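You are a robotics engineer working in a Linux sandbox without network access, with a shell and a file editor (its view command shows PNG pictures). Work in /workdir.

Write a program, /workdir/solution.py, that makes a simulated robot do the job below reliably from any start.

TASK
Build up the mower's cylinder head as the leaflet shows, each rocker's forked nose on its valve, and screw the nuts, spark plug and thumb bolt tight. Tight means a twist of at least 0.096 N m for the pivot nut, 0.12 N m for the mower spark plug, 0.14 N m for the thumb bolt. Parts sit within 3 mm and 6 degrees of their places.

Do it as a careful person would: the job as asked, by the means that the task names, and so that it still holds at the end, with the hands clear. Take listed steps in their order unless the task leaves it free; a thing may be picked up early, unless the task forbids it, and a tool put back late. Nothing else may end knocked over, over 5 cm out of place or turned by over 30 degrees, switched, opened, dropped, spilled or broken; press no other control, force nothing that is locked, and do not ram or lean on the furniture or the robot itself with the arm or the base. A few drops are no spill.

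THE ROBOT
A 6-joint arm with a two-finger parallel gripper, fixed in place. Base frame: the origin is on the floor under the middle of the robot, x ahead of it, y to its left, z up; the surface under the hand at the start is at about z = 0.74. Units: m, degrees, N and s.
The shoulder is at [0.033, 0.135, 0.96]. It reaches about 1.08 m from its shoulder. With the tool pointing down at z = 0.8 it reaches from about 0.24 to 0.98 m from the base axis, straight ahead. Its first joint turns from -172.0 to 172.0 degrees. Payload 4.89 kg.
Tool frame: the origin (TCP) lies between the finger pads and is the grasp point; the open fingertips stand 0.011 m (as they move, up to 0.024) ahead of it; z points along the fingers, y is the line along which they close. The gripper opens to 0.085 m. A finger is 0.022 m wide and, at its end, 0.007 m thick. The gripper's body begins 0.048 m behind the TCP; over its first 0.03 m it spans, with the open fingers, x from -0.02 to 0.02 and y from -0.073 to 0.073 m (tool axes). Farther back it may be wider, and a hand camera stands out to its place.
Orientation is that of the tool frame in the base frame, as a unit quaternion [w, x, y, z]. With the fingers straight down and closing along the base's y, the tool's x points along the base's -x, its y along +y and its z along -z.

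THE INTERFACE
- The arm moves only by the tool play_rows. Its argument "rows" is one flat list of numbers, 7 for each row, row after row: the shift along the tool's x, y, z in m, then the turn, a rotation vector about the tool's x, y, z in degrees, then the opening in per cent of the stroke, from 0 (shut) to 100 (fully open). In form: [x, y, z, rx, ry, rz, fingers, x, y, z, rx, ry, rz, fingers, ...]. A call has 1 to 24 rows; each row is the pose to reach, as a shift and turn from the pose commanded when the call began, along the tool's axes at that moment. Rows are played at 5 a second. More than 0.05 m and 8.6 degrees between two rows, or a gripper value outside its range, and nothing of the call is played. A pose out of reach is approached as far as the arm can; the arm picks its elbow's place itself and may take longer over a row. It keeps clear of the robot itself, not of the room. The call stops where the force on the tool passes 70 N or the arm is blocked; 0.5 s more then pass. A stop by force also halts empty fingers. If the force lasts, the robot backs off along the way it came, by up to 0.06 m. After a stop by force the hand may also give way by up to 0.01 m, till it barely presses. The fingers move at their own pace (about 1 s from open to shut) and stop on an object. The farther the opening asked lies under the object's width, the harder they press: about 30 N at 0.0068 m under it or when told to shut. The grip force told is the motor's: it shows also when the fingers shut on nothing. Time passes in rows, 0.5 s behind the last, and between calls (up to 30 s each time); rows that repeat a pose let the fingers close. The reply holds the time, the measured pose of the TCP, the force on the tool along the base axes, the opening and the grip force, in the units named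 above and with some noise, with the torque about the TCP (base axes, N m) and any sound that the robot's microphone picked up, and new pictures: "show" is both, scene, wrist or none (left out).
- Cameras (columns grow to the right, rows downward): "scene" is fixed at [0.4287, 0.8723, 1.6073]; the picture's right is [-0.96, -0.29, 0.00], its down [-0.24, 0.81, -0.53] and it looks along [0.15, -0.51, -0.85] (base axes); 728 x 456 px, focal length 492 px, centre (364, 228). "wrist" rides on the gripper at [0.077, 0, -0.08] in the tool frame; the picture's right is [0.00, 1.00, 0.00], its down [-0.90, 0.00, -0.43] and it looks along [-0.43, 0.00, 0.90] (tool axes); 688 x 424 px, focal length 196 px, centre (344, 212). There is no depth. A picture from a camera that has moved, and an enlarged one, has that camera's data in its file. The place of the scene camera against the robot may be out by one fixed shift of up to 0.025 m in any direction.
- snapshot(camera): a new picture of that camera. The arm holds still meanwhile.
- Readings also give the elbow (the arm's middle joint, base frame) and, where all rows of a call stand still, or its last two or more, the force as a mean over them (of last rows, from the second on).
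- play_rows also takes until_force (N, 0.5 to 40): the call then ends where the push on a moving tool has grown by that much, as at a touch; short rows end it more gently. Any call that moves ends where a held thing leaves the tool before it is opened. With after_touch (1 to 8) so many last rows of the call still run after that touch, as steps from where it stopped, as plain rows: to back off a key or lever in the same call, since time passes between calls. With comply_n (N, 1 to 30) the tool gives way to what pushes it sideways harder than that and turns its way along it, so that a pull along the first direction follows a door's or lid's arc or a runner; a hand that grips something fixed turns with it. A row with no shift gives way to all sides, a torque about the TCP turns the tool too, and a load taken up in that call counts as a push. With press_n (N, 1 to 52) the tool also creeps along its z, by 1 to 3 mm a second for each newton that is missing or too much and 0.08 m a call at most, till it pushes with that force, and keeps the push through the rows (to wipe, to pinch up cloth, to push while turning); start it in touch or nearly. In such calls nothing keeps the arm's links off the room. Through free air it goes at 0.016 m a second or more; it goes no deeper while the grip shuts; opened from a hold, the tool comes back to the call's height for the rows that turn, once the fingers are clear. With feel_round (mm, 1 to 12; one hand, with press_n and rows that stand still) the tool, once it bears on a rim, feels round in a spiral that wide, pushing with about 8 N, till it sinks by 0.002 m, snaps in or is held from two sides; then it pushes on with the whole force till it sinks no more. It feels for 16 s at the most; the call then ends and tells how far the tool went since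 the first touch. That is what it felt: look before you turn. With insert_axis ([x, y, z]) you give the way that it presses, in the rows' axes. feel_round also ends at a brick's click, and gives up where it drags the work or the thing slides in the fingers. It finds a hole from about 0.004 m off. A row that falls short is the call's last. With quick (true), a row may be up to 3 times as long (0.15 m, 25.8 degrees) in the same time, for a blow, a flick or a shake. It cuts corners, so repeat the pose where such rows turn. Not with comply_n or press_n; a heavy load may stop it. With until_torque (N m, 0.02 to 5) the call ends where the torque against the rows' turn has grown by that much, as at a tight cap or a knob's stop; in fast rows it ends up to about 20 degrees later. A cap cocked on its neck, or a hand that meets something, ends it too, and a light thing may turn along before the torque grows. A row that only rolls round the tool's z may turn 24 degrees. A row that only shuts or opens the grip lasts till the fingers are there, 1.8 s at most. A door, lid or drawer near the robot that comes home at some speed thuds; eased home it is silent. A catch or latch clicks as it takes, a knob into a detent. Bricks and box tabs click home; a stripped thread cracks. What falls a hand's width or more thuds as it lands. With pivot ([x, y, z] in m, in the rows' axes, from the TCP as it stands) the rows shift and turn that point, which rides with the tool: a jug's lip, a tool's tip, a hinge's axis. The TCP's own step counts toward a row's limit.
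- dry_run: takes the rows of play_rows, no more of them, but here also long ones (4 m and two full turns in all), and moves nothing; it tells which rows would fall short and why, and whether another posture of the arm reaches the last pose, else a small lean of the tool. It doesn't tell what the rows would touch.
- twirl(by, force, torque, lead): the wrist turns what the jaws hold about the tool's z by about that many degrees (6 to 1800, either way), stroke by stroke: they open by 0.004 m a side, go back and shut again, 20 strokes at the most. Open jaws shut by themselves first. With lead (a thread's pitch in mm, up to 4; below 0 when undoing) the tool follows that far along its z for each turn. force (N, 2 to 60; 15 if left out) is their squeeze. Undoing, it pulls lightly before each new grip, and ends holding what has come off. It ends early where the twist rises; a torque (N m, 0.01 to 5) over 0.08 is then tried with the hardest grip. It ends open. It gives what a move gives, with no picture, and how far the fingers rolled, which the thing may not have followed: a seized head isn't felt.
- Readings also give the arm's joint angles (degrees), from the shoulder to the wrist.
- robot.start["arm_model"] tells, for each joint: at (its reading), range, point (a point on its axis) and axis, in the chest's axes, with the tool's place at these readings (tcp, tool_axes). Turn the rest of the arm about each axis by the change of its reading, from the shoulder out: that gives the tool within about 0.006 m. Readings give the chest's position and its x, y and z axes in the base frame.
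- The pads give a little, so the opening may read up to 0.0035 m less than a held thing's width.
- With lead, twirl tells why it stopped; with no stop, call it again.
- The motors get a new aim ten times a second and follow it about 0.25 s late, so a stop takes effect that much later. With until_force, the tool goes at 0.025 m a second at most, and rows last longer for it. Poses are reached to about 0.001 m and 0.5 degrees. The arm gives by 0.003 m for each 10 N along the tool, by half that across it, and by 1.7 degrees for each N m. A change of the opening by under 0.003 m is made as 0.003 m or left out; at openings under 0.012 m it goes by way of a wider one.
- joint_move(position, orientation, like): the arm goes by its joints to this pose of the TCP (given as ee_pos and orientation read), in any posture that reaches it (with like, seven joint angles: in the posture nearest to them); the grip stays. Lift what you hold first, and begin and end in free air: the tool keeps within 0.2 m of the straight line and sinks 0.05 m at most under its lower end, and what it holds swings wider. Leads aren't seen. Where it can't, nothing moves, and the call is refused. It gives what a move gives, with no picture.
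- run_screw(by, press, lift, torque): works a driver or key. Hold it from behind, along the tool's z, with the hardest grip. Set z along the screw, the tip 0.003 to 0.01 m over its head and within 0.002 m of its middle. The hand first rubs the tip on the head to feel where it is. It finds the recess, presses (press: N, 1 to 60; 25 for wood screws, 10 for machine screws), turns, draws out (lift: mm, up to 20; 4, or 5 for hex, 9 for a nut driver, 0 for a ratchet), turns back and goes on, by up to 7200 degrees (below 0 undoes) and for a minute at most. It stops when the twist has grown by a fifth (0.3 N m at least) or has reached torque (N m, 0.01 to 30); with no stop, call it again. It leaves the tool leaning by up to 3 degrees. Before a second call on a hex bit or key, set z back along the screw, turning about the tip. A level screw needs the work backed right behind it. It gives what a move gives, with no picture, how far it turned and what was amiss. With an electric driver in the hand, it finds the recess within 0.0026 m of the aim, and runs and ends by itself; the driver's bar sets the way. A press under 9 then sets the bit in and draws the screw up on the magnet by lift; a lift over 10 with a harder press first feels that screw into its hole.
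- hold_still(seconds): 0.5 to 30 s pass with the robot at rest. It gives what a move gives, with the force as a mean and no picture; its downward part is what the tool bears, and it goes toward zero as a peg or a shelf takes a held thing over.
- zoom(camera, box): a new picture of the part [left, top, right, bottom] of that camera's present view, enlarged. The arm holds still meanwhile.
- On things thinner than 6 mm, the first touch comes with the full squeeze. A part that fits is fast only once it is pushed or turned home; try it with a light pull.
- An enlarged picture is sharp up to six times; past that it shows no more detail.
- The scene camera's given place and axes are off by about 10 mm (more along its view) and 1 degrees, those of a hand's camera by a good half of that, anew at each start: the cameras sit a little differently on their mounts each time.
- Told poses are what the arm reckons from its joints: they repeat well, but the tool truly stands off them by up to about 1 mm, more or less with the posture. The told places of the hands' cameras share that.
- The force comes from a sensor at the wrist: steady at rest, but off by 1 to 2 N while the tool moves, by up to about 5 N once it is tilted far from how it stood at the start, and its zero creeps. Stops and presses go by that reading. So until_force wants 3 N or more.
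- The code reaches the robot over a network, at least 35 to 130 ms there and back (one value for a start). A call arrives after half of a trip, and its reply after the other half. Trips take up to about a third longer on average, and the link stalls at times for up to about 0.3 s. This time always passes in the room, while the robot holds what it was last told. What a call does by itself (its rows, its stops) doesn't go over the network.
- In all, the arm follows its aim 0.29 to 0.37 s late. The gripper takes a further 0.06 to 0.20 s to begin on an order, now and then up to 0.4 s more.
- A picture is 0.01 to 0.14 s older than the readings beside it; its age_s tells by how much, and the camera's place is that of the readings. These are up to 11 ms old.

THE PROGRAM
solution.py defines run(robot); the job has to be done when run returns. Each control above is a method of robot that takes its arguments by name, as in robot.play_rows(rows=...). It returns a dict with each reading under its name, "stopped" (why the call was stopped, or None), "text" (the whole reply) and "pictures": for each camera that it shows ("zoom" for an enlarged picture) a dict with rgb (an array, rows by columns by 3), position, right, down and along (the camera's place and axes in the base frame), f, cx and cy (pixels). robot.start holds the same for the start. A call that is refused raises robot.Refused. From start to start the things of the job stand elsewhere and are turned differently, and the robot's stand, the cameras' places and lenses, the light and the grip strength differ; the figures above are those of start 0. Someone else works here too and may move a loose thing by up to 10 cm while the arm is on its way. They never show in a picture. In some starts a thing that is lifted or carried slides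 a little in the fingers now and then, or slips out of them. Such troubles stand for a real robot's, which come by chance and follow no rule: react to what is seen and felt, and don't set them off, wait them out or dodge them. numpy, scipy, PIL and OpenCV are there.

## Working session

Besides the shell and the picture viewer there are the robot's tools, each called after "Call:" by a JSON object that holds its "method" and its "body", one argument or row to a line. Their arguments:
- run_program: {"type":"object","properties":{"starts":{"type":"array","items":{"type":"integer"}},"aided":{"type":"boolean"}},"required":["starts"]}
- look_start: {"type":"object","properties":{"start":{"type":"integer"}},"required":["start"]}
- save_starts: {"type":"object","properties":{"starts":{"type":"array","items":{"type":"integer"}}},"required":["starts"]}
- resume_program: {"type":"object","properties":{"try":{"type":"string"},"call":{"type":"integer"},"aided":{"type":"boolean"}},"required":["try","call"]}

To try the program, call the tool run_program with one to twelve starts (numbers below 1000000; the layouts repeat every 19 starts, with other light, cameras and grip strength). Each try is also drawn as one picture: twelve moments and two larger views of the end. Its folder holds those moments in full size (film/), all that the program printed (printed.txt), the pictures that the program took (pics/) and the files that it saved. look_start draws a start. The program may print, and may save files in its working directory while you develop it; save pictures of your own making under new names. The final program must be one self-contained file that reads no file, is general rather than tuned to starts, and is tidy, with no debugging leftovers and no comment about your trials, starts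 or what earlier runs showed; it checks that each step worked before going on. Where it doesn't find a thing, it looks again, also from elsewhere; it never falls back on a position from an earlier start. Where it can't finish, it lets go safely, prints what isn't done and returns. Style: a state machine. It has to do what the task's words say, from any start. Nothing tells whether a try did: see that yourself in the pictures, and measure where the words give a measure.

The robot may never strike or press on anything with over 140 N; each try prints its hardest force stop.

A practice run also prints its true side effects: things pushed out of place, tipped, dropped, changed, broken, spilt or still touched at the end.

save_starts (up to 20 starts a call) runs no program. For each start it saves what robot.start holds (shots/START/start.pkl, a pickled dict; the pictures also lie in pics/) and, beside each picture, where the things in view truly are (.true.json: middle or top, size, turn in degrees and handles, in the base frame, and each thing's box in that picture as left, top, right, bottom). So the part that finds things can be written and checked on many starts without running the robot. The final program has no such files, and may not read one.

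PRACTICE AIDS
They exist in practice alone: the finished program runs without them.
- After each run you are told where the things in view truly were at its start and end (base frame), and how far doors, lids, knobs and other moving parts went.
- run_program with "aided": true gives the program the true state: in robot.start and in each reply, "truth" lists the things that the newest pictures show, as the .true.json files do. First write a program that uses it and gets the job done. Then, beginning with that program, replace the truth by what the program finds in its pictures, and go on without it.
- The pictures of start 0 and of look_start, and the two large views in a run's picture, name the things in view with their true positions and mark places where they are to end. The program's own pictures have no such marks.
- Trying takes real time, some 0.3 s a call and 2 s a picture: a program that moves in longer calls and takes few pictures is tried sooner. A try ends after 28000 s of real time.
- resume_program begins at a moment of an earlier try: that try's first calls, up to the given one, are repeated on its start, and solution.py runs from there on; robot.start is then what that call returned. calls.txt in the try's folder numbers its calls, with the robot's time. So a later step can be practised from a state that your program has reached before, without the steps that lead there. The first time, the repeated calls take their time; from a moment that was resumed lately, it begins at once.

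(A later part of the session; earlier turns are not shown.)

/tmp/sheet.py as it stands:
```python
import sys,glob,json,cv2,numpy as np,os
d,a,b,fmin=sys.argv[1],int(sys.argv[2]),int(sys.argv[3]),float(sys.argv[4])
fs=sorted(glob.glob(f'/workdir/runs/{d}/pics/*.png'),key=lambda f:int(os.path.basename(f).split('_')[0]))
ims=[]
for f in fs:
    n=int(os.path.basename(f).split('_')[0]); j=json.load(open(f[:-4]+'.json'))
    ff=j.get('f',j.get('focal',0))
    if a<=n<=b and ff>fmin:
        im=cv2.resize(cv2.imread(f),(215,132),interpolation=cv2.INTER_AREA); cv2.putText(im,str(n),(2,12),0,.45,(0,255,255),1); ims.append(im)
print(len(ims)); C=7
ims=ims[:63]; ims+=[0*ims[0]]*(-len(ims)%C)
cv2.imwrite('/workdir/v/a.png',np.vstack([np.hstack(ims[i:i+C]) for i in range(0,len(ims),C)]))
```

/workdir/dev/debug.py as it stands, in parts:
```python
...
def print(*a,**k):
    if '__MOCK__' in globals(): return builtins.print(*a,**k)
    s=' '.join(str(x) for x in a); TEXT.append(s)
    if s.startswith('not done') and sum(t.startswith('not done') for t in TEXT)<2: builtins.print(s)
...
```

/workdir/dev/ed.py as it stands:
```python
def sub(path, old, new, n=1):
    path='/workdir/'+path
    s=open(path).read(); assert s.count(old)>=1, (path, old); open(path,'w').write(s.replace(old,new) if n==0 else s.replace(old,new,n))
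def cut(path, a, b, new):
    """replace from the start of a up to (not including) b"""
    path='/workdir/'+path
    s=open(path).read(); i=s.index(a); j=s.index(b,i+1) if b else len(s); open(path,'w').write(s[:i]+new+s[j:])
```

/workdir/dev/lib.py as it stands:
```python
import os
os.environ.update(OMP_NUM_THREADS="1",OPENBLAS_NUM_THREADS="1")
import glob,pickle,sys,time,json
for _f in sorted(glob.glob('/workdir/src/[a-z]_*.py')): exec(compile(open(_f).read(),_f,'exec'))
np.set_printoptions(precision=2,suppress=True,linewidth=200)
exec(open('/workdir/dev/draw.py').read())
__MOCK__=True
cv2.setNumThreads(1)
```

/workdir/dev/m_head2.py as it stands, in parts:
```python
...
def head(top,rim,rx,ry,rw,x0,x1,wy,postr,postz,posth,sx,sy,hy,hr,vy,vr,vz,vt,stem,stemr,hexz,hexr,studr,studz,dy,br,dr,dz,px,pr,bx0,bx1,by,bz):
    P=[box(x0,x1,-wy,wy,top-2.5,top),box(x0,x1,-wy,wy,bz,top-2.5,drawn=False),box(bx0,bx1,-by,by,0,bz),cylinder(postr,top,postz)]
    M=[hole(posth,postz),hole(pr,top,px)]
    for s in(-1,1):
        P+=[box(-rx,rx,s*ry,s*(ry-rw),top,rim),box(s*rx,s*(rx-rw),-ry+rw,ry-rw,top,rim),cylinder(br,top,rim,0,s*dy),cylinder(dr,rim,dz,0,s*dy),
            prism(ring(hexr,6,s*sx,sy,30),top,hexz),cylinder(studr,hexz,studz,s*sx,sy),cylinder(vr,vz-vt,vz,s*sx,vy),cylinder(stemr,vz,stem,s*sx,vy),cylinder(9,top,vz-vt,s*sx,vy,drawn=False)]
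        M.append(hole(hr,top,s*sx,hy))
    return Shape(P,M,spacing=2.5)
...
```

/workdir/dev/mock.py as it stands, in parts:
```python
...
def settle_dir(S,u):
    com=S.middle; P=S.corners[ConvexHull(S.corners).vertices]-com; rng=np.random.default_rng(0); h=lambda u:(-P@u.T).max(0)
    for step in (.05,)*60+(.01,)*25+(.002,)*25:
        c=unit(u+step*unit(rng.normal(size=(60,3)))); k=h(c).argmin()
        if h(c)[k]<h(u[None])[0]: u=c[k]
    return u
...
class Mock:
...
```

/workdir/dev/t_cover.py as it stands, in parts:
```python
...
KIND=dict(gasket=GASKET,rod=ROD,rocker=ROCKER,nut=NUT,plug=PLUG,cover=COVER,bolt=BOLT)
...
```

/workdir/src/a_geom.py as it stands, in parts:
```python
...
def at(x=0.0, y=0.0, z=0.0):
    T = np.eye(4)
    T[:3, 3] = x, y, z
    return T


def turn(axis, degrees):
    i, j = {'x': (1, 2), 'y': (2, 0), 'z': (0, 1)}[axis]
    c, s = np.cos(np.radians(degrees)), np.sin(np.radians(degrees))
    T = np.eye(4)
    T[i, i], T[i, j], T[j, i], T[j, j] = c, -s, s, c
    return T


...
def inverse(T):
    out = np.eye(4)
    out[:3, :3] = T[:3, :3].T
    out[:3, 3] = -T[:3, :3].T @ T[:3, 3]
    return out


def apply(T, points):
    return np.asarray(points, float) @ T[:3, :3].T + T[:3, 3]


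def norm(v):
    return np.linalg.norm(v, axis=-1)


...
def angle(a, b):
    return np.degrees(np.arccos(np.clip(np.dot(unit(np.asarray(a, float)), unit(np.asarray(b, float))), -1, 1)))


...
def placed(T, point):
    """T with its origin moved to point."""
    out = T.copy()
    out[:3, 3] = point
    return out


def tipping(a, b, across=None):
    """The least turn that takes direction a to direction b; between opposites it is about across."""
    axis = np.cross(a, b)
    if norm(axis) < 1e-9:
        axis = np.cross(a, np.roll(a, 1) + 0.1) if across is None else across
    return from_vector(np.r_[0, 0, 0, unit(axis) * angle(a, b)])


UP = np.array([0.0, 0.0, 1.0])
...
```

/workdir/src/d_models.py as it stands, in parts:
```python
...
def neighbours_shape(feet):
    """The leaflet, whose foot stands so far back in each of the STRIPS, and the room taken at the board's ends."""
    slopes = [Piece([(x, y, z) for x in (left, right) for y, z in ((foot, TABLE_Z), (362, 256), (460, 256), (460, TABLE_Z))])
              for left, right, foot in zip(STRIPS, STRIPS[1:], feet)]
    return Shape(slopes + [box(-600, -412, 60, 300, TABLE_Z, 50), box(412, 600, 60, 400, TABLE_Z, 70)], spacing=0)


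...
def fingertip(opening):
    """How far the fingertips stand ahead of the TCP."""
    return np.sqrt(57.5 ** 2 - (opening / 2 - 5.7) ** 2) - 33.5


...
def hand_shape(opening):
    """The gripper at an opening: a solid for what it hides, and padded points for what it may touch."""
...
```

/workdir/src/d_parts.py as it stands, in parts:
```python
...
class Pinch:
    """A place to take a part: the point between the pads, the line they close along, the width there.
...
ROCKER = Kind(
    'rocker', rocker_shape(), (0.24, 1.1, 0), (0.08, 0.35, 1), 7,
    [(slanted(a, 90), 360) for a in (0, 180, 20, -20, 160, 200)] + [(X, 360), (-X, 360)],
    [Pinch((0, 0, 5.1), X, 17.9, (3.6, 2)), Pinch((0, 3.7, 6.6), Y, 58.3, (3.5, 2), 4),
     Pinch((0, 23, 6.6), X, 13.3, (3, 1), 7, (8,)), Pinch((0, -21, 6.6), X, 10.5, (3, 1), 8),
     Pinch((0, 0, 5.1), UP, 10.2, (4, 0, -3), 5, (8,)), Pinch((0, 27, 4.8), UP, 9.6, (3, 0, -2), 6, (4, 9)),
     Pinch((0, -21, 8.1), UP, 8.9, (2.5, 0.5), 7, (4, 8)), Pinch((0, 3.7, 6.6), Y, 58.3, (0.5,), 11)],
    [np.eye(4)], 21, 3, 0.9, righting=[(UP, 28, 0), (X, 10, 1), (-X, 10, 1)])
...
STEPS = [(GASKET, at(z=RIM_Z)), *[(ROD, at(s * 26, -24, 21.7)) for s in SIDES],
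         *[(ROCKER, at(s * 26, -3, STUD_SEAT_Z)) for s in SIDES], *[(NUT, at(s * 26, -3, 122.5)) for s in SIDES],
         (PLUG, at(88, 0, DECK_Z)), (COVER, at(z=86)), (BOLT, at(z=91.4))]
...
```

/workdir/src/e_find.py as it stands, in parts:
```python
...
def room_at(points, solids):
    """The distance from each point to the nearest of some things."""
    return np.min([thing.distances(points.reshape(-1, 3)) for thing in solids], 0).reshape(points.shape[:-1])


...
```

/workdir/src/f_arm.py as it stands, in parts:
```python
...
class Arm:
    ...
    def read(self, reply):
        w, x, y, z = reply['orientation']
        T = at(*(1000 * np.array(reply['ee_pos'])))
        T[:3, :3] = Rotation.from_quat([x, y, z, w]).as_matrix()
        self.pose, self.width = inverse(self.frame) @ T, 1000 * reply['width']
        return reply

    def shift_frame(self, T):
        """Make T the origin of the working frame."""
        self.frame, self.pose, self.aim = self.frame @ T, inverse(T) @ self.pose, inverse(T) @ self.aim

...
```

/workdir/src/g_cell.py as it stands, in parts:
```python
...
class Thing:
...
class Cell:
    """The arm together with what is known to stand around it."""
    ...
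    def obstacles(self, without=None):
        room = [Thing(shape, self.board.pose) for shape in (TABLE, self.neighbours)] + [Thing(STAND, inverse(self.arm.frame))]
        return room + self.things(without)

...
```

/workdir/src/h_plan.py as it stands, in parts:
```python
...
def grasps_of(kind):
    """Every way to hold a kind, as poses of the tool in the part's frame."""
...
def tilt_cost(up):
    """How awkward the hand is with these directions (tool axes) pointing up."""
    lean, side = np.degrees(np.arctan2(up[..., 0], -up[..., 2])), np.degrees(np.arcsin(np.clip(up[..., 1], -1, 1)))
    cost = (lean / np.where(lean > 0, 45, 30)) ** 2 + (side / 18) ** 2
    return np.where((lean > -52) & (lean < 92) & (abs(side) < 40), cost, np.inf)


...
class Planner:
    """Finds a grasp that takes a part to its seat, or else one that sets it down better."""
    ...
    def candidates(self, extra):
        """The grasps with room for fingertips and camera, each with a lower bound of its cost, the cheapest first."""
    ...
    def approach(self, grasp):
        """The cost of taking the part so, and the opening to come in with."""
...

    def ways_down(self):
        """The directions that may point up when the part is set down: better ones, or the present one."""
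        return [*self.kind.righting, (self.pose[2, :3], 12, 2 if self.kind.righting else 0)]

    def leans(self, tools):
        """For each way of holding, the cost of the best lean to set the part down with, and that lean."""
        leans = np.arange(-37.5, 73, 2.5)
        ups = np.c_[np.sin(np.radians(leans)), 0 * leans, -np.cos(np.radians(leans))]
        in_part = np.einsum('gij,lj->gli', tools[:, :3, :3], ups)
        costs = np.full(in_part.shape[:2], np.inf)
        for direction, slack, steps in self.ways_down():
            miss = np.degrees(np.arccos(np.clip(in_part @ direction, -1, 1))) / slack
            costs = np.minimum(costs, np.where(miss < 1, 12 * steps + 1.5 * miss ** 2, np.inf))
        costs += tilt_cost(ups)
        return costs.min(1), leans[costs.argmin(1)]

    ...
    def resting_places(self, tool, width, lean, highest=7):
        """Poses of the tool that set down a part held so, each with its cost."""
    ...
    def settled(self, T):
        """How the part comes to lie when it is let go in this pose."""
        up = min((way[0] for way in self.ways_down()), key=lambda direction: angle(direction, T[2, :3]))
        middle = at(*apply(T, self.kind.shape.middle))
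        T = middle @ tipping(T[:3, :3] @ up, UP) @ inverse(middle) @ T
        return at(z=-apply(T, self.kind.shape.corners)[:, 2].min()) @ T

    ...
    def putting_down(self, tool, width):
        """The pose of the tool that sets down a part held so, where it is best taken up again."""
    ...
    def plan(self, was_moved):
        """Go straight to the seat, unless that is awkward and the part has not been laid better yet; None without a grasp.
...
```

```bash
cd /workdir && cat dev/t_cover.py; echo ------; cat dev/t_plan.py; echo -----; cat dev/t_rim.py
```

```text
"""t_cover.py kind n seed : share of random resting places (after a drop) that the planner can take"""
exec(open('/workdir/dev/lib.py').read()); exec(open('/workdir/dev/debug.py').read()); exec(open('/workdir/dev/mock.py').read())
KIND=dict(gasket=GASKET,rod=ROD,rocker=ROCKER,nut=NUT,plug=PLUG,cover=COVER,bolt=BOLT)
def case(name,rng):
    kind=KIND[name]
    while True:
        L=int(rng.integers(19)); m=Mock(L); cell=Cell(m); cell.arm.shift_frame(m.B)
        cell.loose=[Thing(KIND[b.name].shape,inverse(m.B)@b.T,KIND[b.name]) for b in m.bodies]
        k=int(rng.choice([i for i,s in enumerate(STEPS) if s[0] is kind]))
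        for kd,seat in STEPS[:k+1]:
            part=min([t for t in cell.loose if t.kind is kd],key=lambda t:norm(t.middle-(cell.head.pose@seat)[:3,3])); cell.loose.remove(part)
        cell.seated=STEPS[:k]; seat=cell.head.pose@seat; obs=cell.obstacles()
        S=kind.shape; pts=np.vstack([surface_points(p,3) for p in S.pieces])
        for _ in range(30):
            f=np.clip(rng.uniform(-.3,1.3),0,1); p=(1-f)*part.middle+f*seat[:3,3]+np.r_[rng.normal(size=2)*35,0]
            u=settle_dir(S,unit(rng.normal(size=3)+(0,0,3*(name in('cover','gasket'))))); R=turn('z',rng.uniform(0,360))@tipping(u,UP)
            zs=np.arange(200,-14,-.5); col=np.c_[np.tile(p[:2],(len(zs),1)),zs]; floor=zs[np.argmax(room_at(col,obs)<=0)]
            if floor>85 and floor<140: floor=78
            T=placed(R,p)@at(*-S.middle); T=at(z=floor+.6-apply(T,pts)[:,2].min())@T
            for r in (0,2,4,7,10,14,19,25,32,40):
                ok=[U for U in [at(r*np.cos(a),r*np.sin(a))@T for a in rng.permutation(12 if r else 1)*np.pi/6] if room_at(apply(U,pts),obs).min()>-.1 and room_at(np.r_[apply(U,S.middle)[:2],floor-1][None],obs)[0]<=0]
                if ok:
                    th=Thing(S,ok[0],kind); cell.loose.append(th); return L,cell,th,seat,floor
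if __name__=='__main__' and 't_cover' in sys.argv[0]:
    name,n,seed=sys.argv[1],int(sys.argv[2]),int(sys.argv[3]); bad=[]; t0=time.time()
    for i in range(n):
        L,cell,part,seat,floor=case(name,np.random.default_rng((seed,i)))
        if not Planner(cell,part,seat).plan(False):
            res=''
            near=sorted((round(t.clearance(apply(part.pose,part.shape.points))),t.kind.name if t.kind else 'head' if t is cell.head else 'fix') for t in cell.things(part)[1:]+[Thing(FIXTURES,cell.board.pose)])
            bad.append(f'{i}:L{L} h{apply(inverse(cell.head.pose),part.middle).round().astype(int).tolist()} {angle(part.pose[:3,2],UP):.0f} {[x for x in near if x[0]<12][:3]} {res}'.replace("'",'').replace(', ',','))
    print(name,len(bad),'of',n,f'{time.time()-t0:.0f}s'); print('   '+'\n   '.join(bad))
------
"""plans for all parts of a layout, from the truth"""
exec(open('/workdir/dev/lib.py').read()); exec(open('/workdir/dev/debug.py').read()); exec(open('/workdir/dev/mock.py').read())
KIND=dict(gasket=GASKET,rod=ROD,rocker=ROCKER,nut=NUT,plug=PLUG,cover=COVER,bolt=BOLT)
for a in sys.argv[1:]:
    m=Mock(int(a)); cell=Cell(m); cell.arm.shift_frame(m.B); cell.neighbours=neighbours_shape(eval(os.environ.get("FEET","[176]*12")))
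    cell.loose=[Thing(KIND[b.name].shape,inverse(m.B)@b.T,KIND[b.name]) for b in m.bodies]
    print('layout',a)
    for kind,seat in STEPS:
        part=min([t for t in cell.loose if t.kind is kind],key=lambda t:norm(t.middle-(cell.head.pose@seat)[:3,3])); t=time.time()
        P=Planner(cell,part,cell.head.pose@seat); c,d=P.direct(); way='direct'
        if c>AWKWARD: c,d=P.by_way_of_the_board(); way='board'
        if not d:
            try: pl=P.plan(False); d=(pl.grasp,pl.opening,np.eye(4)); way=f'askew {to_vector(pl.askew)[3:].round()}'
            except Trouble: pass
        if d:
            g,o,goal=d; T=part.pose@g.tool; U=cell.head.pose@seat@goal@g.tool if way=='direct' else goal
            ln=lambda T:np.round([np.degrees(np.arctan2(T[2,0],-T[2,2])),np.degrees(np.arcsin(T[2,1]))]).astype(int)
            print(f'  {kind.name:10s} {way} cost {c:.2f} pen {g.penalty:.1f} w {g.width} open {o:.0f} tcp {g.tool[:3,3].round(1)} pick {ln(T)} put {ln(U)} room {cell.clearance(T,o,P.others):.1f} {cell.clearance(U,g.width+8,P.others):.1f} {time.time()-t:.1f}s')
        else: print('  ',kind.name,'NO PLAN')
        cell.loose.remove(part); cell.seated.append((kind,seat))
-----
"""t_rim.py kind n seed: coverage inside the rim, as is and with loose rockers / rods taken away"""
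exec(open('/workdir/dev/t_cover.py').read())
def rim_case(kind,rng):
    m=Mock(int(rng.choice([2,4,5,6,10,12]))); cell=Cell(m); cell.arm.shift_frame(m.B); cell.loose=[]
    k=int(rng.choice([i for i,s in enumerate(STEPS) if s[0] is kind])); cell.seated=STEPS[:k]; obs=cell.obstacles()
    S=kind.shape; pts=np.vstack([surface_points(p,3) for p in S.pieces])
    while True:
        u=settle_dir(S,unit(rng.normal(size=3)))
        for _ in range(400):
            R=turn('z',rng.uniform(0,360))@tipping(u,UP); p=np.r_[rng.uniform(-44,44),rng.uniform(-40,40),0]
            T=cell.head.pose@placed(R,p)@at(*-S.middle); T=at(z=78.3-apply(T,pts)[:,2].min())@T
            if room_at(apply(T,pts),obs).min()>-.1: th=Thing(S,T,kind); cell.loose.append(th); return cell,th,k
if 't_rim' in sys.argv[0]:
    kind=KIND[sys.argv[1]]; tot=np.zeros(3); n=int(sys.argv[2]); t0=time.time()
    for i in range(n):
        cell,part,k=rim_case(kind,np.random.default_rng((int(sys.argv[3]),i))); seat=cell.head.pose@STEPS[k][1]; res=[]
        fixed_side=[s for s in STEPS[:k] if s[0] is NUT]
        for level in range(3):
            def keep(s): return s[0] in(GASKET,NUT) or any(np.sign(f[1][0,3])==np.sign(s[1][0,3]) for f in fixed_side) or (s[0] is ROD and level<2) or level==0
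            cell.seated=[s for s in STEPS[:k] if keep(s)]
            pl=res[-1] if res and res[-1] else Planner(cell,part,seat).plan(False); res.append(pl)
        tot+=[bool(r) for r in res]; pl=next((r for r in res if r),None)
        print(i,k,apply(inverse(cell.head.pose),part.middle).round(),round(angle(part.pose[:3,2],UP)),[int(bool(r)) for r in res],pl and (pl.grasp.width,round(pl.grasp.penalty,1),pl.opening),flush=True)
    print(tot/n,time.time()-t0)
```

```bash
cd /workdir && cat > dev/t_chain.py <<'EOF'
"""t_chain.py kind up seed layouts... : number of set-downs until a direct plan, from a given way up"""
exec(open('/workdir/dev/t_cover.py').read())
def start(L,kind,up,rng):
    m=Mock(L); cell=Cell(m); cell.arm.shift_frame(m.B); cell.neighbours=neighbours_shape([200]*12)
    cell.loose=[Thing(KIND[b.name].shape,inverse(m.B)@b.T,KIND[b.name]) for b in m.bodies]
    k=[i for i,s in enumerate(STEPS) if s[0] is kind][-1]
    for kd,seat in STEPS[:k+1]:
        part=min([t for t in cell.loose if t.kind is kd],key=lambda t:norm(t.middle-(cell.head.pose@seat)[:3,3])); cell.loose.remove(part)
    cell.seated=STEPS[:k]; S=kind.shape; obs=cell.obstacles(); u=settle_dir(S,np.array(up,float))
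    while True:
        T=placed(turn('z',rng.uniform(0,360))@tipping(u,UP),(rng.uniform(-330,100),rng.uniform(-110,110),0))@at(*-S.middle)
        T=at(z=.1-apply(T,S.corners)[:,2].min())@T
        if room_at(apply(T,S.points)+UP*12,obs).min()>9 and room_at(apply(T,S.points),obs).min()>-.2: break
    th=Thing(S,T,kind); cell.loose.append(th); return cell,th,cell.head.pose@seat
ln=lambda T:np.round([np.degrees(np.arctan2(T[2,0],-T[2,2])),np.degrees(np.arcsin(T[2,1]))]).astype(int).tolist()
if 't_chain' in sys.argv[0]:
  kind=KIND[sys.argv[1]]; up=eval(sys.argv[2])
  for L in map(int,sys.argv[4:]):
    cell,part,seat=start(L,kind,up,np.random.default_rng((int(sys.argv[3]),L))); story=[]; t0=time.time(); p0=part.middle
    for n in range(5):
        pl=Planner(cell,part,seat).plan(n>0)
        if pl is None: story.append('NONE'); break
        g=pl.grasp; cell.tried.append(part.pose@g.tool)
        if pl.is_direct: story.append(f'direct w{g.width}'); break
        pick=ln(part.pose@g.tool); cell.loose.remove(part); P=Planner(cell,Thing(part.shape,at(z=45)@part.pose,kind),seat)
        try: goal=P.putting_down(g.tool,g.width)
        except Trouble: story.append('NO SPOT'); break
        part=Thing(part.shape,P.settled(goal@inverse(g.tool)),kind); cell.loose.append(part)
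        story.append(f'w{g.width} {pick}>{ln(goal)} up{part.pose[2,:3].round(1).tolist()}'.replace(', ',',').replace('.0','').replace('-0,','0,'))
    else: story.append('STUCK')
    print(L,p0[:2].round(),' | '.join(story[:3]+story[-1:] if len(story)>3 else story),f'{time.time()-t0:.0f}s',flush=True)
EOF
(timeout 560 python3 dev/t_chain.py rocker "(0,0,-1)" 0 0 1 2 3 4 5 6 7 8 > /tmp/a.txt 2>&1 & timeout 560 python3 dev/t_chain.py rocker "(0,0,-1)" 0 9 10 11 12 13 14 15 16 17 18 > /tmp/b.txt 2>&1; wait); cat /tmp/a.txt /tmp/b.txt
```

```text
0 [-214. -101.] w17.9 [3,0]>[2,0] up[0,-0.1,-1] | w17.9 [3,0]>[2,0] up[0,-0.1,-1] | w17.9 [3,0]>[2,0] up[0,-0.1,-1] | STUCK 9s
1 [-305.  -58.] w17.9 [3,0]>[2,0] up[0,-0.1,-1] | w17.9 [3,0]>[2,0] up[0,-0.1,-1] | w17.9 [3,0]>[2,0] up[0,-0.1,-1] | STUCK 8s
2 [-157.   22.] w17.9 [3,0]>[2,0] up[0,-0.1,-1] | w17.9 [3,0]>[2,0] up[0,-0.1,-1] | w17.9 [3,0]>[2,0] up[0,-0.1,-1] | STUCK 8s
3 [-201.   41.] w17.9 [4,0]>[5,0] up[0,-0.1,-1] | w17.9 [3,0]>[2,0] up[0,-0.1,-1] | w17.9 [3,0]>[2,0] up[0,-0.1,-1] | STUCK 8s
4 [-141.  -11.] w58.3 [0,3]>[0,0] up[0,-0.1,-1] | w17.9 [3,0]>[2,0] up[0,-0.1,-1] | w17.9 [3,0]>[2,0] up[0,-0.1,-1] | STUCK 9s
5 [-56. -93.] w17.9 [3,0]>[2,0] up[0,-0.1,-1] | w17.9 [3,0]>[2,0] up[0,-0.1,-1] | w17.9 [3,0]>[2,0] up[0,-0.1,-1] | STUCK 8s
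6 [-299.  -81.] w17.9 [3,0]>[2,0] up[0,-0.1,-1] | w17.9 [3,0]>[2,0] up[0,-0.1,-1] | w17.9 [3,0]>[2,0] up[0,-0.1,-1] | STUCK 8s
7 [ 28. -92.] w17.9 [-3,0]>[-3,0] up[0,-0.1,-1] | w17.9 [3,0]>[2,0] up[0,-0.1,-1] | w17.9 [3,0]>[2,0] up[0,-0.1,-1] | STUCK 8s
8 [-133.   43.] w17.9 [34,0]>[32,0] up[0,-0.1,-1] | w17.9 [3,0]>[2,0] up[0,-0.1,-1] | w17.9 [3,0]>[2,0] up[0,-0.1,-1] | STUCK 9s
9 [ 67. -75.] w17.9 [19,0]>[17,0] up[0,-0.1,-1] | w17.9 [3,0]>[2,0] up[0,-0.1,-1] | w17.9 [3,0]>[2,0] up[0,-0.1,-1] | STUCK 9s
10 [ -66. -105.] w17.9 [3,0]>[2,0] up[0,-0.1,-1] | w17.9 [3,0]>[2,0] up[0,-0.1,-1] | w17.9 [3,0]>[2,0] up[0,-0.1,-1] | STUCK 8s
11 [-307. -105.] w17.9 [3,0]>[2,0] up[0,-0.1,-1] | w17.9 [3,0]>[2,0] up[0,-0.1,-1] | w17.9 [3,0]>[2,0] up[0,-0.1,-1] | STUCK 8s
12 [-144.  102.] w17.9 [3,0]>[2,0] up[0,-0.1,-1] | w17.9 [3,0]>[2,0] up[0,-0.1,-1] | w17.9 [3,0]>[2,0] up[0,-0.1,-1] | STUCK 8s
13 [  2. -92.] w17.9 [3,0]>[2,0] up[0,-0.1,-1] | w17.9 [3,0]>[2,0] up[0,-0.1,-1] | w17.9 [3,0]>[2,0] up[0,-0.1,-1] | STUCK 8s
14 [-226.  -54.] w17.9 [3,0]>[2,0] up[0,-0.1,-1] | w17.9 [3,0]>[2,0] up[0,-0.1,-1] | w17.9 [3,0]>[2,0] up[0,-0.1,-1] | STUCK 9s
15 [-103.  -89.] w17.9 [3,0]>[2,0] up[0,-0.1,-1] | w17.9 [3,0]>[2,0] up[0,-0.1,-1] | w17.9 [3,0]>[2,0] up[0,-0.1,-1] | STUCK 8s
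16 [-251.  -70.] w17.9 [3,0]>[2,0] up[0,-0.1,-1] | w17.9 [3,0]>[2,0] up[0,-0.1,-1] | w17.9 [3,0]>[2,0] up[0,-0.1,-1] | STUCK 8s
17 [ 29. -96.] w17.9 [3,0]>[2,0] up[0,-0.1,-1] | w17.9 [3,0]>[2,0] up[0,-0.1,-1] | w17.9 [3,0]>[2,0] up[0,-0.1,-1] | STUCK 8s
18 [-294.  -88.] w17.9 [3,0]>[2,0] up[0,-0.1,-1] | w17.9 [3,0]>[2,0] up[0,-0.1,-1] | w17.9 [3,0]>[2,0] up[0,-0.1,-1] | STUCK 8s
```

```bash
cd /workdir && cat > /tmp/o.py <<'EOF'
exec(open('/workdir/dev/t_chain.py').read())
cell,part,seat=start(2,ROCKER,(0,0,-1),np.random.default_rng((0,2)))
P=Planner(cell,part,seat); grasps,tools=grasps_of(ROCKER)
P.ways_down=lambda:list(ROCKER.righting)
n=0; rows=[]
for bound,g in P.candidates(P.leans(tools)[0]):
    c,o=P.approach(g)
    if c<np.inf:
        lean=P.leans(g.tool[None])[1][0]
        more,goal=next(P.resting_places(g.tool,g.width,lean,25),(np.inf,None))
        if goal is not None: rows.append((round(bound+c+more,1),g.width,round(g.penalty,1),ln(part.pose@g.tool),lean,'drop',round(2*more,1),'app',round(c,1),g.tool[:3,3].round(1),(goal@inverse(g.tool))[2,:3].round(2)))
for r in sorted(rows,key=lambda r:r[0])[:22]: print(*r)
EOF
timeout 500 python3 /tmp/o.py; grep -n "plan False\|set down\|gripped" runs/01[2-7]_start{39,58}/notes.txt 2>/dev/null | head -20
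```

```text
36.7 58.3 12.0 [-22, 3] 65.0 drop 19.6 app 0.1 [ -3.4   3.7 -12. ] [-1.    0.   -0.04]
runs/012_start39/notes.txt:17:  . gripped 6.8 7 short 0.18
runs/012_start39/notes.txt:39:  . gripped 5.9 6 short -0.22
runs/012_start39/notes.txt:58:  . gripped 5.9 6 short -0.3
runs/012_start39/notes.txt:96:  . set down -1.98 up in tool [-0.09  0.   -1.  ] up in part [ 0.   -0.02  1.  ]
runs/012_start39/notes.txt:117:  . gripped 5.9 6 short 0.58
runs/012_start39/notes.txt:139:  . plan False opening 72.3 up in tool [ 0.71 -0.04 -0.71] penalty 6.4 askew [0. 0. 0.]
runs/012_start39/notes.txt:141:  . gripped 58.3 58.3 short 0.22
runs/012_start39/notes.txt:145:  . set down -0.14 up in tool [-0.61  0.   -0.79] up in part [-0.99 -0.01 -0.17]
runs/012_start39/notes.txt:148:  . plan False opening 72.3 up in tool [ 0.5  -0.09 -0.86] penalty 4.7 askew [0. 0. 0.]
runs/012_start39/notes.txt:150:  . gripped 58.3 58.3 short 0.17
runs/012_start39/notes.txt:154:  . set down 0.66 up in tool [-0.61  0.   -0.79] up in part [-0.39  0.    0.92]
runs/012_start39/notes.txt:161:  . gripped 18.0 17.9 short 0.1
runs/012_start39/notes.txt:182:  . gripped 18.0 17.9 short -0.02
runs/012_start39/notes.txt:199:  . plan False opening 26.7 up in tool [ 0.02  0.   -1.  ] penalty 2.4 askew [0. 0. 0.]
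runs/012_start39/notes.txt:202:  . gripped 12.7 12.7 short 0.01
runs/012_start39/notes.txt:206:  . set down 1.21 up in tool [ 0.04  0.   -1.  ] up in part [1.   0.02 0.  ]
runs/012_start39/notes.txt:210:  . plan False opening 33.2 up in tool [ 0.6  -0.01 -0.8 ] penalty 1.5 askew [0. 0. 0.]
runs/012_start39/notes.txt:213:  . gripped 19.5 19.2 short -0.04
runs/012_start39/notes.txt:218:  . set down 1.28 up in tool [-0.54  0.   -0.84] up in part [ 0.34 -0.    0.94]
runs/012_start39/notes.txt:223:  . gripped 16.7 16.8 short 0.11
```

```bash
cd /workdir && cat > /tmp/o.py <<'EOF'
exec(open('/workdir/dev/t_chain.py').read())
cell,part,seat=start(2,ROCKER,(0,0,-1),np.random.default_rng((0,2)))
print(part.pose[2,:3],ROCKER.shape.low,ROCKER.shape.high)
P=Planner(cell,part,seat); grasps,tools=grasps_of(ROCKER)
P.ways_down=lambda:list(ROCKER.righting)
costs,leans=P.leans(tools)
cand={id(g) for b,g in P.candidates(costs)}
for g,c,l in zip(grasps,costs,leans):
    T=part.pose@g.tool
    if g.width==58.3 and np.isfinite(c) and np.isfinite(tilt_cost(T[2,:3])) and 40<ln(T)[0]<62 and g.tool[2,0]*0+T[2,1]>0:
        low=apply(T,hand_shape(round(g.width))[1])[:,2].min()
        print(round(g.penalty,1),ln(T),l,round(c,1),g.tool[:3,3].round(1),id(g) in cand,'low',round(low,1),P.approach(g))
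EOF
timeout 500 python3 /tmp/o.py; grep -n "def hand_shape" -B8 -A32 src/d_models.py; grep -n "def rocker_shape" -A14 src/d_models.py
```

```text
[-0.   -0.06 -1.  ] [ -8.6 -25.4   0. ] [ 8.6 32.8 12.6]
4.0 [45, 3] -37.5 14.4 [11.   3.7 -4.4] False low -7.6 (inf, 0)
4.7 [45, 3] -37.5 14.4 [12.   3.7 -5.4] False low -6.5 (inf, 0)
5.0 [45, 3] -37.5 14.4 [13.8  3.7 -1.5] False low -10.4 (inf, 0)
5.7 [45, 3] -37.5 14.4 [14.8  3.7 -2.6] False low -9.3 (inf, 0)
5.0 [45, 3] -37.5 14.4 [ 8.1  3.7 -7.2] False low -4.7 (inf, 0)
5.7 [45, 3] -37.5 14.4 [ 9.2  3.7 -8.2] False low -3.7 (inf, 0)
4.0 [53, 3] -35.0 13.5 [12.3  3.7 -2.8] False low -8.2 (inf, 0)
4.7 [53, 3] -35.0 13.5 [13.5  3.7 -3.7] False low -7.3 (inf, 0)
5.0 [53, 3] -35.0 13.5 [14.7  3.7  0.3] False low -11.3 (inf, 0)
5.7 [53, 3] -35.0 13.5 [15.9  3.7 -0.6] False low -10.4 (inf, 0)
5.0 [53, 3] -35.0 13.5 [ 9.9  3.7 -6. ] False low -5.0 (inf, 0)
5.7 [53, 3] -35.0 13.5 [11.1  3.7 -6.9] False low -4.1 (inf, 0)
4.0 [60, 3] -27.5 12.9 [13.4  3.7 -1.2] False low -12.7 (inf, 0)
4.7 [60, 3] -27.5 12.9 [14.7  3.7 -1.9] False low -12.0 (inf, 0)
5.0 [60, 3] -27.5 12.9 [15.4  3.7  2.3] False low -16.2 (inf, 0)
5.7 [60, 3] -27.5 12.9 [16.7  3.7  1.6] False low -15.4 (inf, 0)
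5.0 [60, 3] -27.5 12.9 [11.4  3.7 -4.6] False low -9.3 (inf, 0)
5.7 [60, 3] -27.5 12.9 [12.7  3.7 -5.4] False low -8.5 (inf, 0)
11.0 [45, 3] -37.5 14.4 [13.1  3.7 -6.5] False low -5.5 (inf, 0)
12.0 [45, 3] -37.5 14.4 [15.9  3.7 -3.7] False low -8.3 (inf, 0)
12.0 [45, 3] -37.5 14.4 [10.3  3.7 -9.3] False low -2.6 (inf, 0)
11.0 [53, 3] -35.0 13.5 [14.7  3.7 -4.7] False low -6.3 (inf, 0)
12.0 [53, 3] -35.0 13.5 [17.1  3.7 -1.5] False low -9.5 (inf, 0)
12.0 [53, 3] -35.0 13.5 [12.2  3.7 -7.8] False low -3.2 (inf, 0)
11.0 [60, 3] -27.5 12.9 [16.   3.7 -2.7] False low -11.2 (inf, 0)
12.0 [60, 3] -27.5 12.9 [18.   3.7  0.8] False low -14.7 (inf, 0)
12.0 [60, 3] -27.5 12.9 [14.   3.7 -6.1] False low -7.8 (inf, 0)
119-        u, v = np.array([(i, j) for i in range(n + 1) for j in range(n + 1 - i)]).T / n
120-        points.append(a + np.outer(u, b - a) + np.outer(v, c - a))
121-    points = np.vstack(points)
122-    _, first = np.unique(np.floor(points / spacing), axis=0, return_index=True)
123-    return np.vstack([piece.corners, points[first]])
124-
125-
126-@functools.lru_cache(None)
127:def hand_shape(opening):
128-    """The gripper at an opening: a solid for what it hides, and padded points for what it may touch."""
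129-    tip, half = fingertip(opening), opening / 2
130-    fine, coarse = [], [cylinder(40, -150, -78), box(-30, 30, -42, 42, -90, -62), box(-68, -30, -24, 24, -135, -70),
131-                        box(-12, 12, -10, 10, -70, -50)]
132-    for s in SIDES:
133-        def link(width, outline):
134-            return Piece([(x, s * y, z) for x in (-width, width) for y, z in outline])
135-        fine += [box(-11, 11, s * half, s * (half + 6.6), tip - 37.5, tip),
136-                 link(8, [(half + 6, tip - 5), (half + 12, tip - 8), (half + 31, tip - 48), (half + 2, tip - 48)])]
137-        coarse += [link(19.5, [(half + 2, tip - 42), (half + 12, tip - 39), (20, -82), (7, -82)]),
138-                   link(14, [(half + 20, tip - 46), (half + 31, tip - 48), (62 + half / 4, -62 - half / 2), (30, -90)])]
139-    camera = [box(66, 100, -16, 16, -114, -72), box(30, 75, -8, 8, -122, -95)]
140-    near = np.vstack([surface_points(p, 3.5) for p in fine])
141-    far = np.vstack([surface_points(p, 9.0) for p in coarse + camera])
142-    paddings = np.r_[np.zeros(len(near)), np.full(len(far), 2.5)]
143-    return Shape(fine + coarse[:2] + coarse[3:], spacing=0), np.vstack([near, far]), paddings
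144-
145-
146-FINGERS = Shape(hand_shape(85)[0].pieces[:4], spacing=0)
62:def rocker_shape():
63-    nose = [(s * x, y) for s in SIDES for x, y in ((6.63, 4), (6.63, 30.7), (4.55, 32.8))]
64-    tail = [(s * x, y) for s in SIDES for x, y in ((7, -5), (4.3, -23.3), (2.2, -25.4))]
65-    pieces = [cylinder(8.6, 0, 10.15), prism(nose, 3.7, 9.6), prism(tail, 3.7, 9.6), cylinder(3.1, 9.6, 12.6, 0, -21)]
66-    pieces += [box(s * 4.45, s * 6.45, 23, 31, 0, 3.7) for s in SIDES]
67-    return Shape(pieces, [hole(5.45, 10.15), hole(5.45, 0, facing=-1)], 1.5)
68-
69-
70-def nut_shape():
71-    return Shape([prism(ring(9.62, 6, phase=30), -6.33, 6.33)], [hole(4.6, 6.33), hole(4.6, -6.33, facing=-1)], 1.2)
72-
73-
74-def plug_shape():
75-    return Shape([cylinder(6.8, -12, 0), cylinder(9.5, 0, 8.2), prism(ring(12.1, 6, phase=30), 8.2, 19.15),
76-                  lathed((6.05, 19.15), (6.05, 50.2), (4.1, 52.2)), lathed((3.04, 52.2), (3.04, 59.1), (2.15, 60))],
```

```bash
cd /workdir && grep -n "slides=\|58.3" dev/final_v1.py dev/final_v2.py runs/012_start39/solution.py runs/015_start70/solution.py| cut -c1-230; grep -n "plan False\|set down\|gripped\|slipped\|left the tool" runs/01[3-7]_start{58,39,96,77}/notes.txt 2>/dev/null | grep -A3 "plan False opening 72\|plan False opening 65" | cut -c1-170 | head -30;  python3 /tmp/sheet.py 022_start229 150 520 600
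```

```text
dev/final_v1.py:636:    def __init__(self, point, closing, width, depths, penalty=0.0, slides=(4,)):
dev/final_v1.py:642:def all_round(z, step, widths, depths, penalty=0.0, slides=(4,)):
dev/final_v1.py:687:    [Pinch((0, 0, 5.1), X, 17.9, (3.6, 2)), Pinch((0, 3.7, 6.6), Y, 58.3, (3.5, 2, 0.5), 4),
dev/final_v2.py:642:    def __init__(self, point, closing, width, depths, penalty=0.0, slides=(4,), slant=90):
dev/final_v2.py:649:def all_round(z, step, widths, depths, penalty=0.0, slides=(4,), slant=90):
dev/final_v2.py:694:    [Pinch((0, 0, 5.1), X, 17.9, (3.6, 2)), Pinch((0, 3.7, 6.6), Y, 58.3, (3.5, 2, 0.5), 4),
runs/012_start39/solution.py:589:    def __init__(self, point, closing, width, depths, penalty=0.0, slides=(4,)):
runs/012_start39/solution.py:595:def all_round(z, step, widths, depths, penalty=0.0, slides=(4,)):
runs/012_start39/solution.py:636:    [Pinch((0, 0, 5.1), X, 17.9, (3.6, 2)), Pinch((0, 3.7, 6.6), Y, 58.3, (3.5, 2, 0.5), 4)],
runs/015_start70/solution.py:624:    def __init__(self, point, closing, width, depths, penalty=0.0, slides=(4,)):
runs/015_start70/solution.py:630:def all_round(z, step, widths, depths, penalty=0.0, slides=(4,)):
runs/015_start70/solution.py:671:    [Pinch((0, 0, 5.1), X, 17.9, (3.6, 2)), Pinch((0, 3.7, 6.6), Y, 58.3, (3.5, 2, 0.5), 4)],
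runs/013_start58/notes.txt:349:  . plan False opening 72.3 up in tool [-0.49  0.04 -0.87] penalty 6.4 askew [0. 0. 0.]
runs/013_start58/notes.txt:351:  . gripped 58.5 58.3 short -0.6
runs/013_start58/notes.txt:355:  . set down -0.4 up in tool [ 0.84  0.   -0.54] up in part [-1.   -0.   -0.05]
runs/013_start58/notes.txt:358:  . plan False opening 72.3 up in tool [-0.38  0.07 -0.92] penalty 4.7 askew [0. 0. 0.]
runs/013_start58/notes.txt:360:  . gripped 58.5 58.3 short -0.16
runs/013_start58/notes.txt:364:  . set down -0.11 up in tool [ 0.82  0.   -0.57] up in part [-0.23 -0.    0.97]
runs/013_start58/notes.txt:369:  . gripped 18.0 17.9 short -0.27
--
runs/014_start58/notes.txt:70:  . plan False opening 72.3 up in tool [-0.6   0.04 -0.8 ] penalty 6.4 askew [0. 0. 0.]
runs/014_start58/notes.txt:72:  . gripped 58.5 58.3 short -0.26
runs/014_start58/notes.txt:73:  ! t 261.3 stopped in row 2: the held thing left the tool; the commanded pose is now the measured one {}
runs/014_start58/notes.txt:74:pick: the rocker slipped out
runs/014_start58/notes.txt:87:  . plan False opening 72.3 up in tool [-0.38 -0.08 -0.92] penalty 4.7 askew [0. 0. 0.]
runs/014_start58/notes.txt:89:  . gripped 58.5 58.3 short 0.26
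runs/014_start58/notes.txt:93:  . set down -0.24 up in tool [ 0.82  0.   -0.57] up in part [-0.  0.  1.]
runs/014_start58/notes.txt:98:  . gripped 18.0 17.9 short 0.26
50
```

View /workdir/v/a.png

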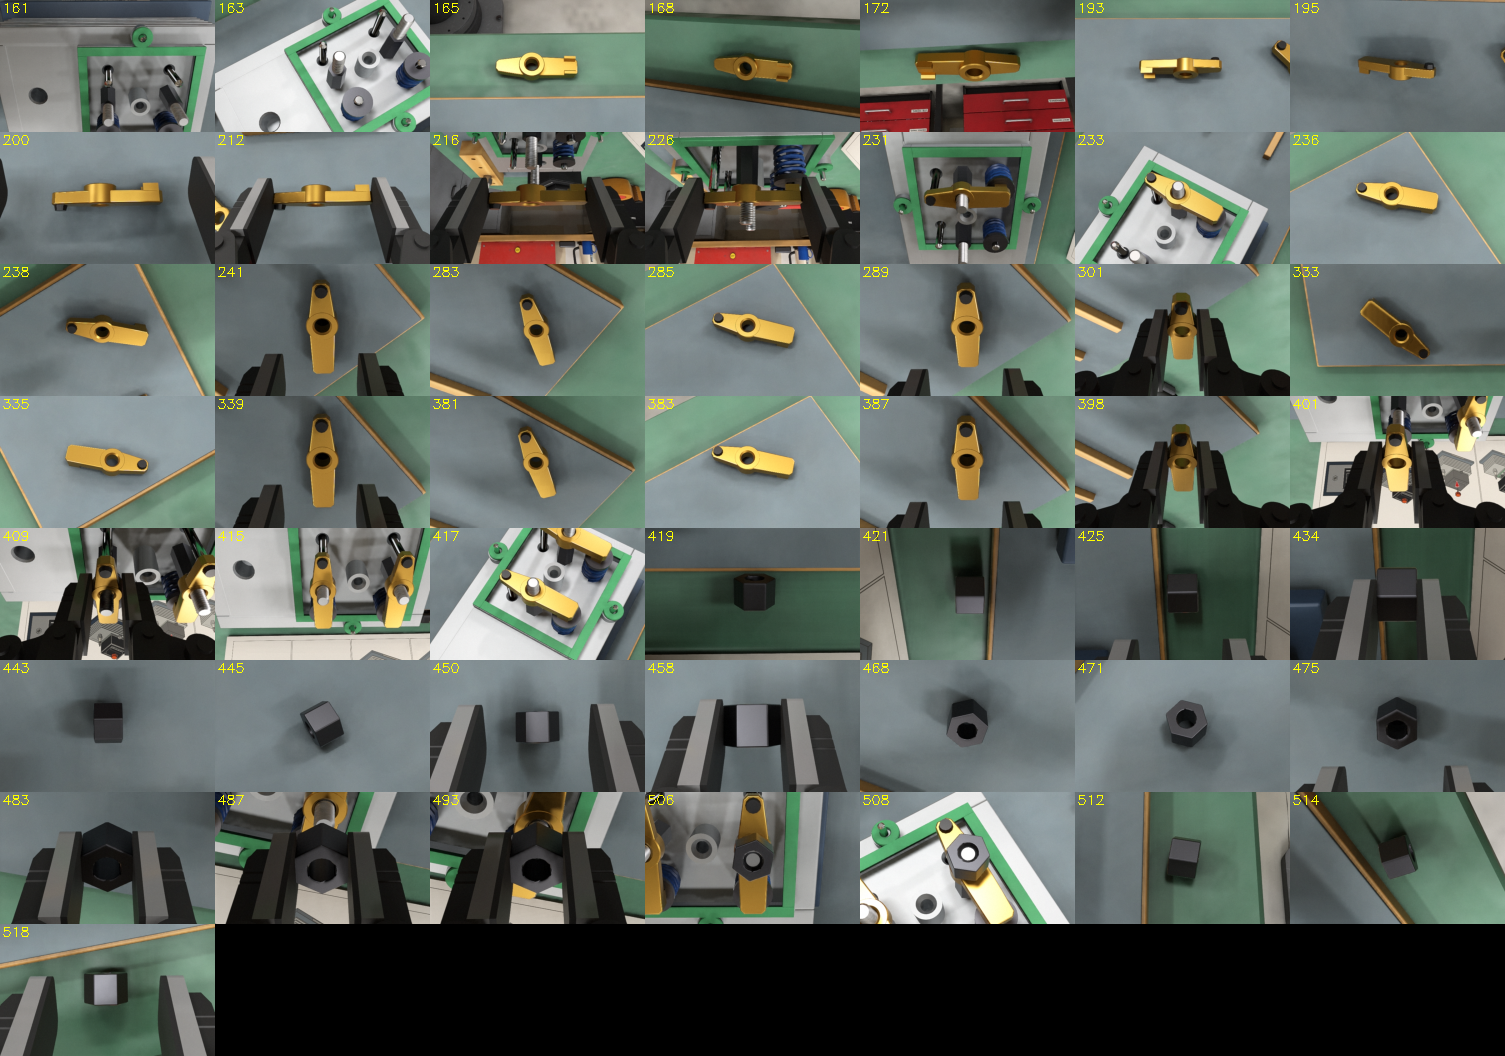

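```bash
cd /workdir && python3 - <<'EOF'
exec(open('dev/ed.py').read())
sub('src/d_parts.py','Pinch((0, 3.7, 6.6), Y, 58.3, (3.5, 2), 4),','Pinch((0, 3.7, 6.6), Y, 58.3, (3.5, 2, 0.5), 4),')
sub('src/d_parts.py',', Pinch((0, 3.7, 6.6), Y, 58.3, (0.5,), 11)],','],')
EOF
echo "old pinches:"; timeout 200 python3 dev/t_chain.py rocker "(0,0,-1)" 0 2 5 14
python3 - <<'EOF'
exec(open('/workdir/dev/ed.py').read())
sub('src/d_parts.py','Pinch((0, 3.7, 6.6), Y, 58.3, (3.5, 2, 0.5), 4),','Pinch((0, 3.7, 6.6), Y, 58.3, (3.5, 2, 1), 4, (4, 7, 8.5)),')
EOF
cat > /tmp/o.py <<'EOF'
exec(open('/workdir/dev/t_chain.py').read())
cell,part,seat=start(2,ROCKER,(0,0,-1),np.random.default_rng((0,2)))
P=Planner(cell,part,seat); grasps,tools=grasps_of(ROCKER)
P.ways_down=lambda:list(ROCKER.righting)
n=0; rows=[]
def overlap(g):
    """area (mm2) of pad (rounded corners) on the nose and tail faces"""
    out=[]
    for y,hw in((32.8,4.55),(-25.4,2.2)):
        x,z=np.meshgrid(np.arange(-hw,hw,.1),np.arange(3.7,9.6,.1)); p=apply(inverse(g.tool),np.c_[x.ravel(),0*x.ravel()+y,z.ravel()])
        u=np.maximum(abs(p[:,0])-7,0); v=np.maximum(p[:,2]-(fingertip(58.3)-4),0); out.append(round(float((np.hypot(u,v)<4).sum()*.01)))
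    return out
for bound,g in P.candidates(P.leans(tools)[0]):
    c,o=P.approach(g)
    if c<np.inf:
        lean=P.leans(g.tool[None])[1][0]
        more,goal=next(P.resting_places(g.tool,g.width,lean,25),(np.inf,None))
        if goal is not None: rows.append((round(bound+c+more,1),g.width,round(g.penalty,1),ln(part.pose@g.tool),lean,'drop',round(2*more,1),'app',round(c,1),overlap(g),(goal@inverse(g.tool))[2,:3].round(2)))
for r in sorted(rows,key=lambda r:r[0])[:22]: print(*r)
EOF
timeout 300 python3 /tmp/o.py
```

```text
old pinches:
2 [-157.   22.] w17.9 [3,0]>[2,0] up[0,-0.1,-1] | w17.9 [3,0]>[2,0] up[0,-0.1,-1] | w17.9 [3,0]>[2,0] up[0,-0.1,-1] | STUCK 14s
5 [-56. -93.] w17.9 [3,0]>[2,0] up[0,-0.1,-1] | w17.9 [3,0]>[2,0] up[0,-0.1,-1] | w17.9 [3,0]>[2,0] up[0,-0.1,-1] | STUCK 13s
14 [-226.  -54.] w17.9 [3,0]>[2,0] up[0,-0.1,-1] | w17.9 [3,0]>[2,0] up[0,-0.1,-1] | w17.9 [3,0]>[2,0] up[0,-0.1,-1] | STUCK 12s
24.7 58.3 7.2 [45, -3] -37.5 drop 3.3 app 0.4 [31, 18] [-0.99 -0.   -0.13]
25.1 58.3 6.8 [45, -3] -37.5 drop 5.0 app 0.3 [31, 19] [-0.99 -0.   -0.13]
25.2 58.3 7.5 [45, -3] -37.5 drop 4.2 app 0.2 [24, 15] [-0.99 -0.   -0.13]
25.5 58.3 7.2 [-37, 3] 50.0 drop 6.2 app 0.3 [31, 17] [-1.    0.   -0.04]
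25.9 58.3 7.2 [-30, 3] 57.5 drop 7.7 app 0.1 [31, 17] [-1.    0.   -0.04]
26.0 58.3 6.8 [-37, 3] 50.0 drop 8.0 app 0.2 [31, 19] [-1.    0.   -0.04]
26.2 58.3 7.5 [-37, 3] 50.0 drop 7.4 app 0.1 [24, 15] [-1.    0.   -0.04]
26.5 58.3 6.8 [-30, 3] 57.5 drop 9.5 app 0.1 [31, 19] [-1.    0.   -0.04]
26.5 58.3 7.5 [-45, 3] 42.5 drop 5.7 app 0.8 [24, 15] [-1.    0.   -0.04]
26.8 58.3 7.5 [-30, 3] 57.5 drop 9.0 app 0.0 [24, 15] [-1.    0.   -0.04]
31.3 58.3 6.4 [-22, 3] 65.0 drop 19.8 app 0.2 [36, 18] [-1.    0.   -0.04]
32.9 58.3 6.5 [-22, 3] 65.0 drop 23.0 app 0.2 [39, 21] [-1.    0.   -0.04]
33.2 58.3 7.2 [-22, 3] 65.0 drop 22.5 app 0.0 [31, 17] [-1.    0.   -0.04]
33.8 58.3 6.8 [-22, 3] 65.0 drop 24.3 app 0.1 [31, 19] [-1.    0.   -0.04]
34.3 58.3 7.5 [-22, 3] 65.0 drop 23.9 app 0.0 [24, 15] [-1.    0.   -0.04]
```

```bash
cd /workdir && python3 - <<'EOF'
exec(open('/workdir/dev/ed.py').read())
sub('src/d_parts.py','Pinch((0, 3.7, 6.6), Y, 58.3, (3.5, 2, 1), 4, (4, 7, 8.5)),','Pinch((0, 3.7, 6.6), Y, 58.3, (3.5, 2, 1), 4, (4, 7)),')
cut('src/h_plan.py','    def ways_down(self):','    def leans(','''    def ways_down(self):
        """The directions that may point up when the part is set down: better ones or, less gladly with each try, the same."""
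        up, reluctance = self.pose[2, :3], len(self.cell.tried) / 2
        ways = [*self.kind.righting, (up, 12, 2.2 if self.kind.righting else 0)]
        return [(way, slack, steps + reluctance * (steps > 0 and angle(way, up) < 20)) for way, slack, steps in ways]

''')
EOF
(timeout 560 python3 dev/t_chain.py rocker "(0,0,-1)" 0 0 1 2 3 4 5 6 7 8 > /tmp/a.txt 2>&1 & timeout 560 python3 dev/t_chain.py rocker "(0,0,-1)" 0 9 10 11 12 13 14 15 16 17 18 > /tmp/b.txt 2>&1; wait); cat /tmp/a.txt /tmp/b.txt
```

```text
0 [-214. -101.] w58.3 [45,-3]>[-38,0] up[-1,0,0] | direct w58.3 8s
1 [-305.  -58.] w58.3 [45,-3]>[-38,0] up[-1,0,0] | direct w58.3 5s
2 [-157.   22.] w58.3 [45,-3]>[-38,0] up[-1,0,0] | direct w58.3 4s
3 [-201.   41.] w58.3 [45,-3]>[-38,0] up[-1,0,0] | direct w58.3 5s
4 [-141.  -11.] w58.3 [-37,3]>[50,0] up[-1,0,0] | direct w58.3 7s
5 [-56. -93.] w58.3 [45,-3]>[-38,0] up[-1,0,0] | direct w58.3 7s
6 [-299.  -81.] w58.3 [-45,-3]>[42,0] up[1,0,0] | direct w58.3 7s
7 [ 28. -92.] w58.3 [45,3]>[-38,0] up[1,0,0] | direct w58.3 6s
8 [-133.   43.] w17.9 [34,0]>[32,0] up[0,-0.1,-1] | w58.3 [45,-3]>[-38,0] up[-1,0,0] | w58.3 [30,0]>[-38,0] up[0,0,1] | direct w17.9 19s
9 [ 67. -75.] w58.3 [45,3]>[-38,0] up[1,0,0] | direct w58.3 5s
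10 [ -66. -105.] w58.3 [45,-3]>[-38,0] up[-1,0,0] | direct w58.3 6s
11 [-307. -105.] w58.3 [45,-3]>[-38,0] up[-1,0,0] | direct w58.3 7s
12 [-144.  102.] w17.9 [3,0]>[2,0] up[0,-0.1,-1] | w58.3 [45,-3]>[-38,0] up[-1,0,0] | direct w58.3 10s
13 [  2. -92.] w58.3 [45,3]>[-38,0] up[1,0,0] | direct w58.3 6s
14 [-226.  -54.] w58.3 [-45,-3]>[42,0] up[1,0,0] | direct w58.3 9s
15 [-103.  -89.] w58.3 [45,3]>[-38,0] up[1,0,0] | direct w58.3 9s
16 [-251.  -70.] w58.3 [45,3]>[-38,0] up[1,0,0] | direct w58.3 6s
17 [ 29. -96.] w58.3 [45,-3]>[-38,0] up[-1,0,0] | direct w58.3 6s
18 [-294.  -88.] w58.3 [45,-3]>[-38,0] up[-1,0,0] | direct w58.3 5s
```

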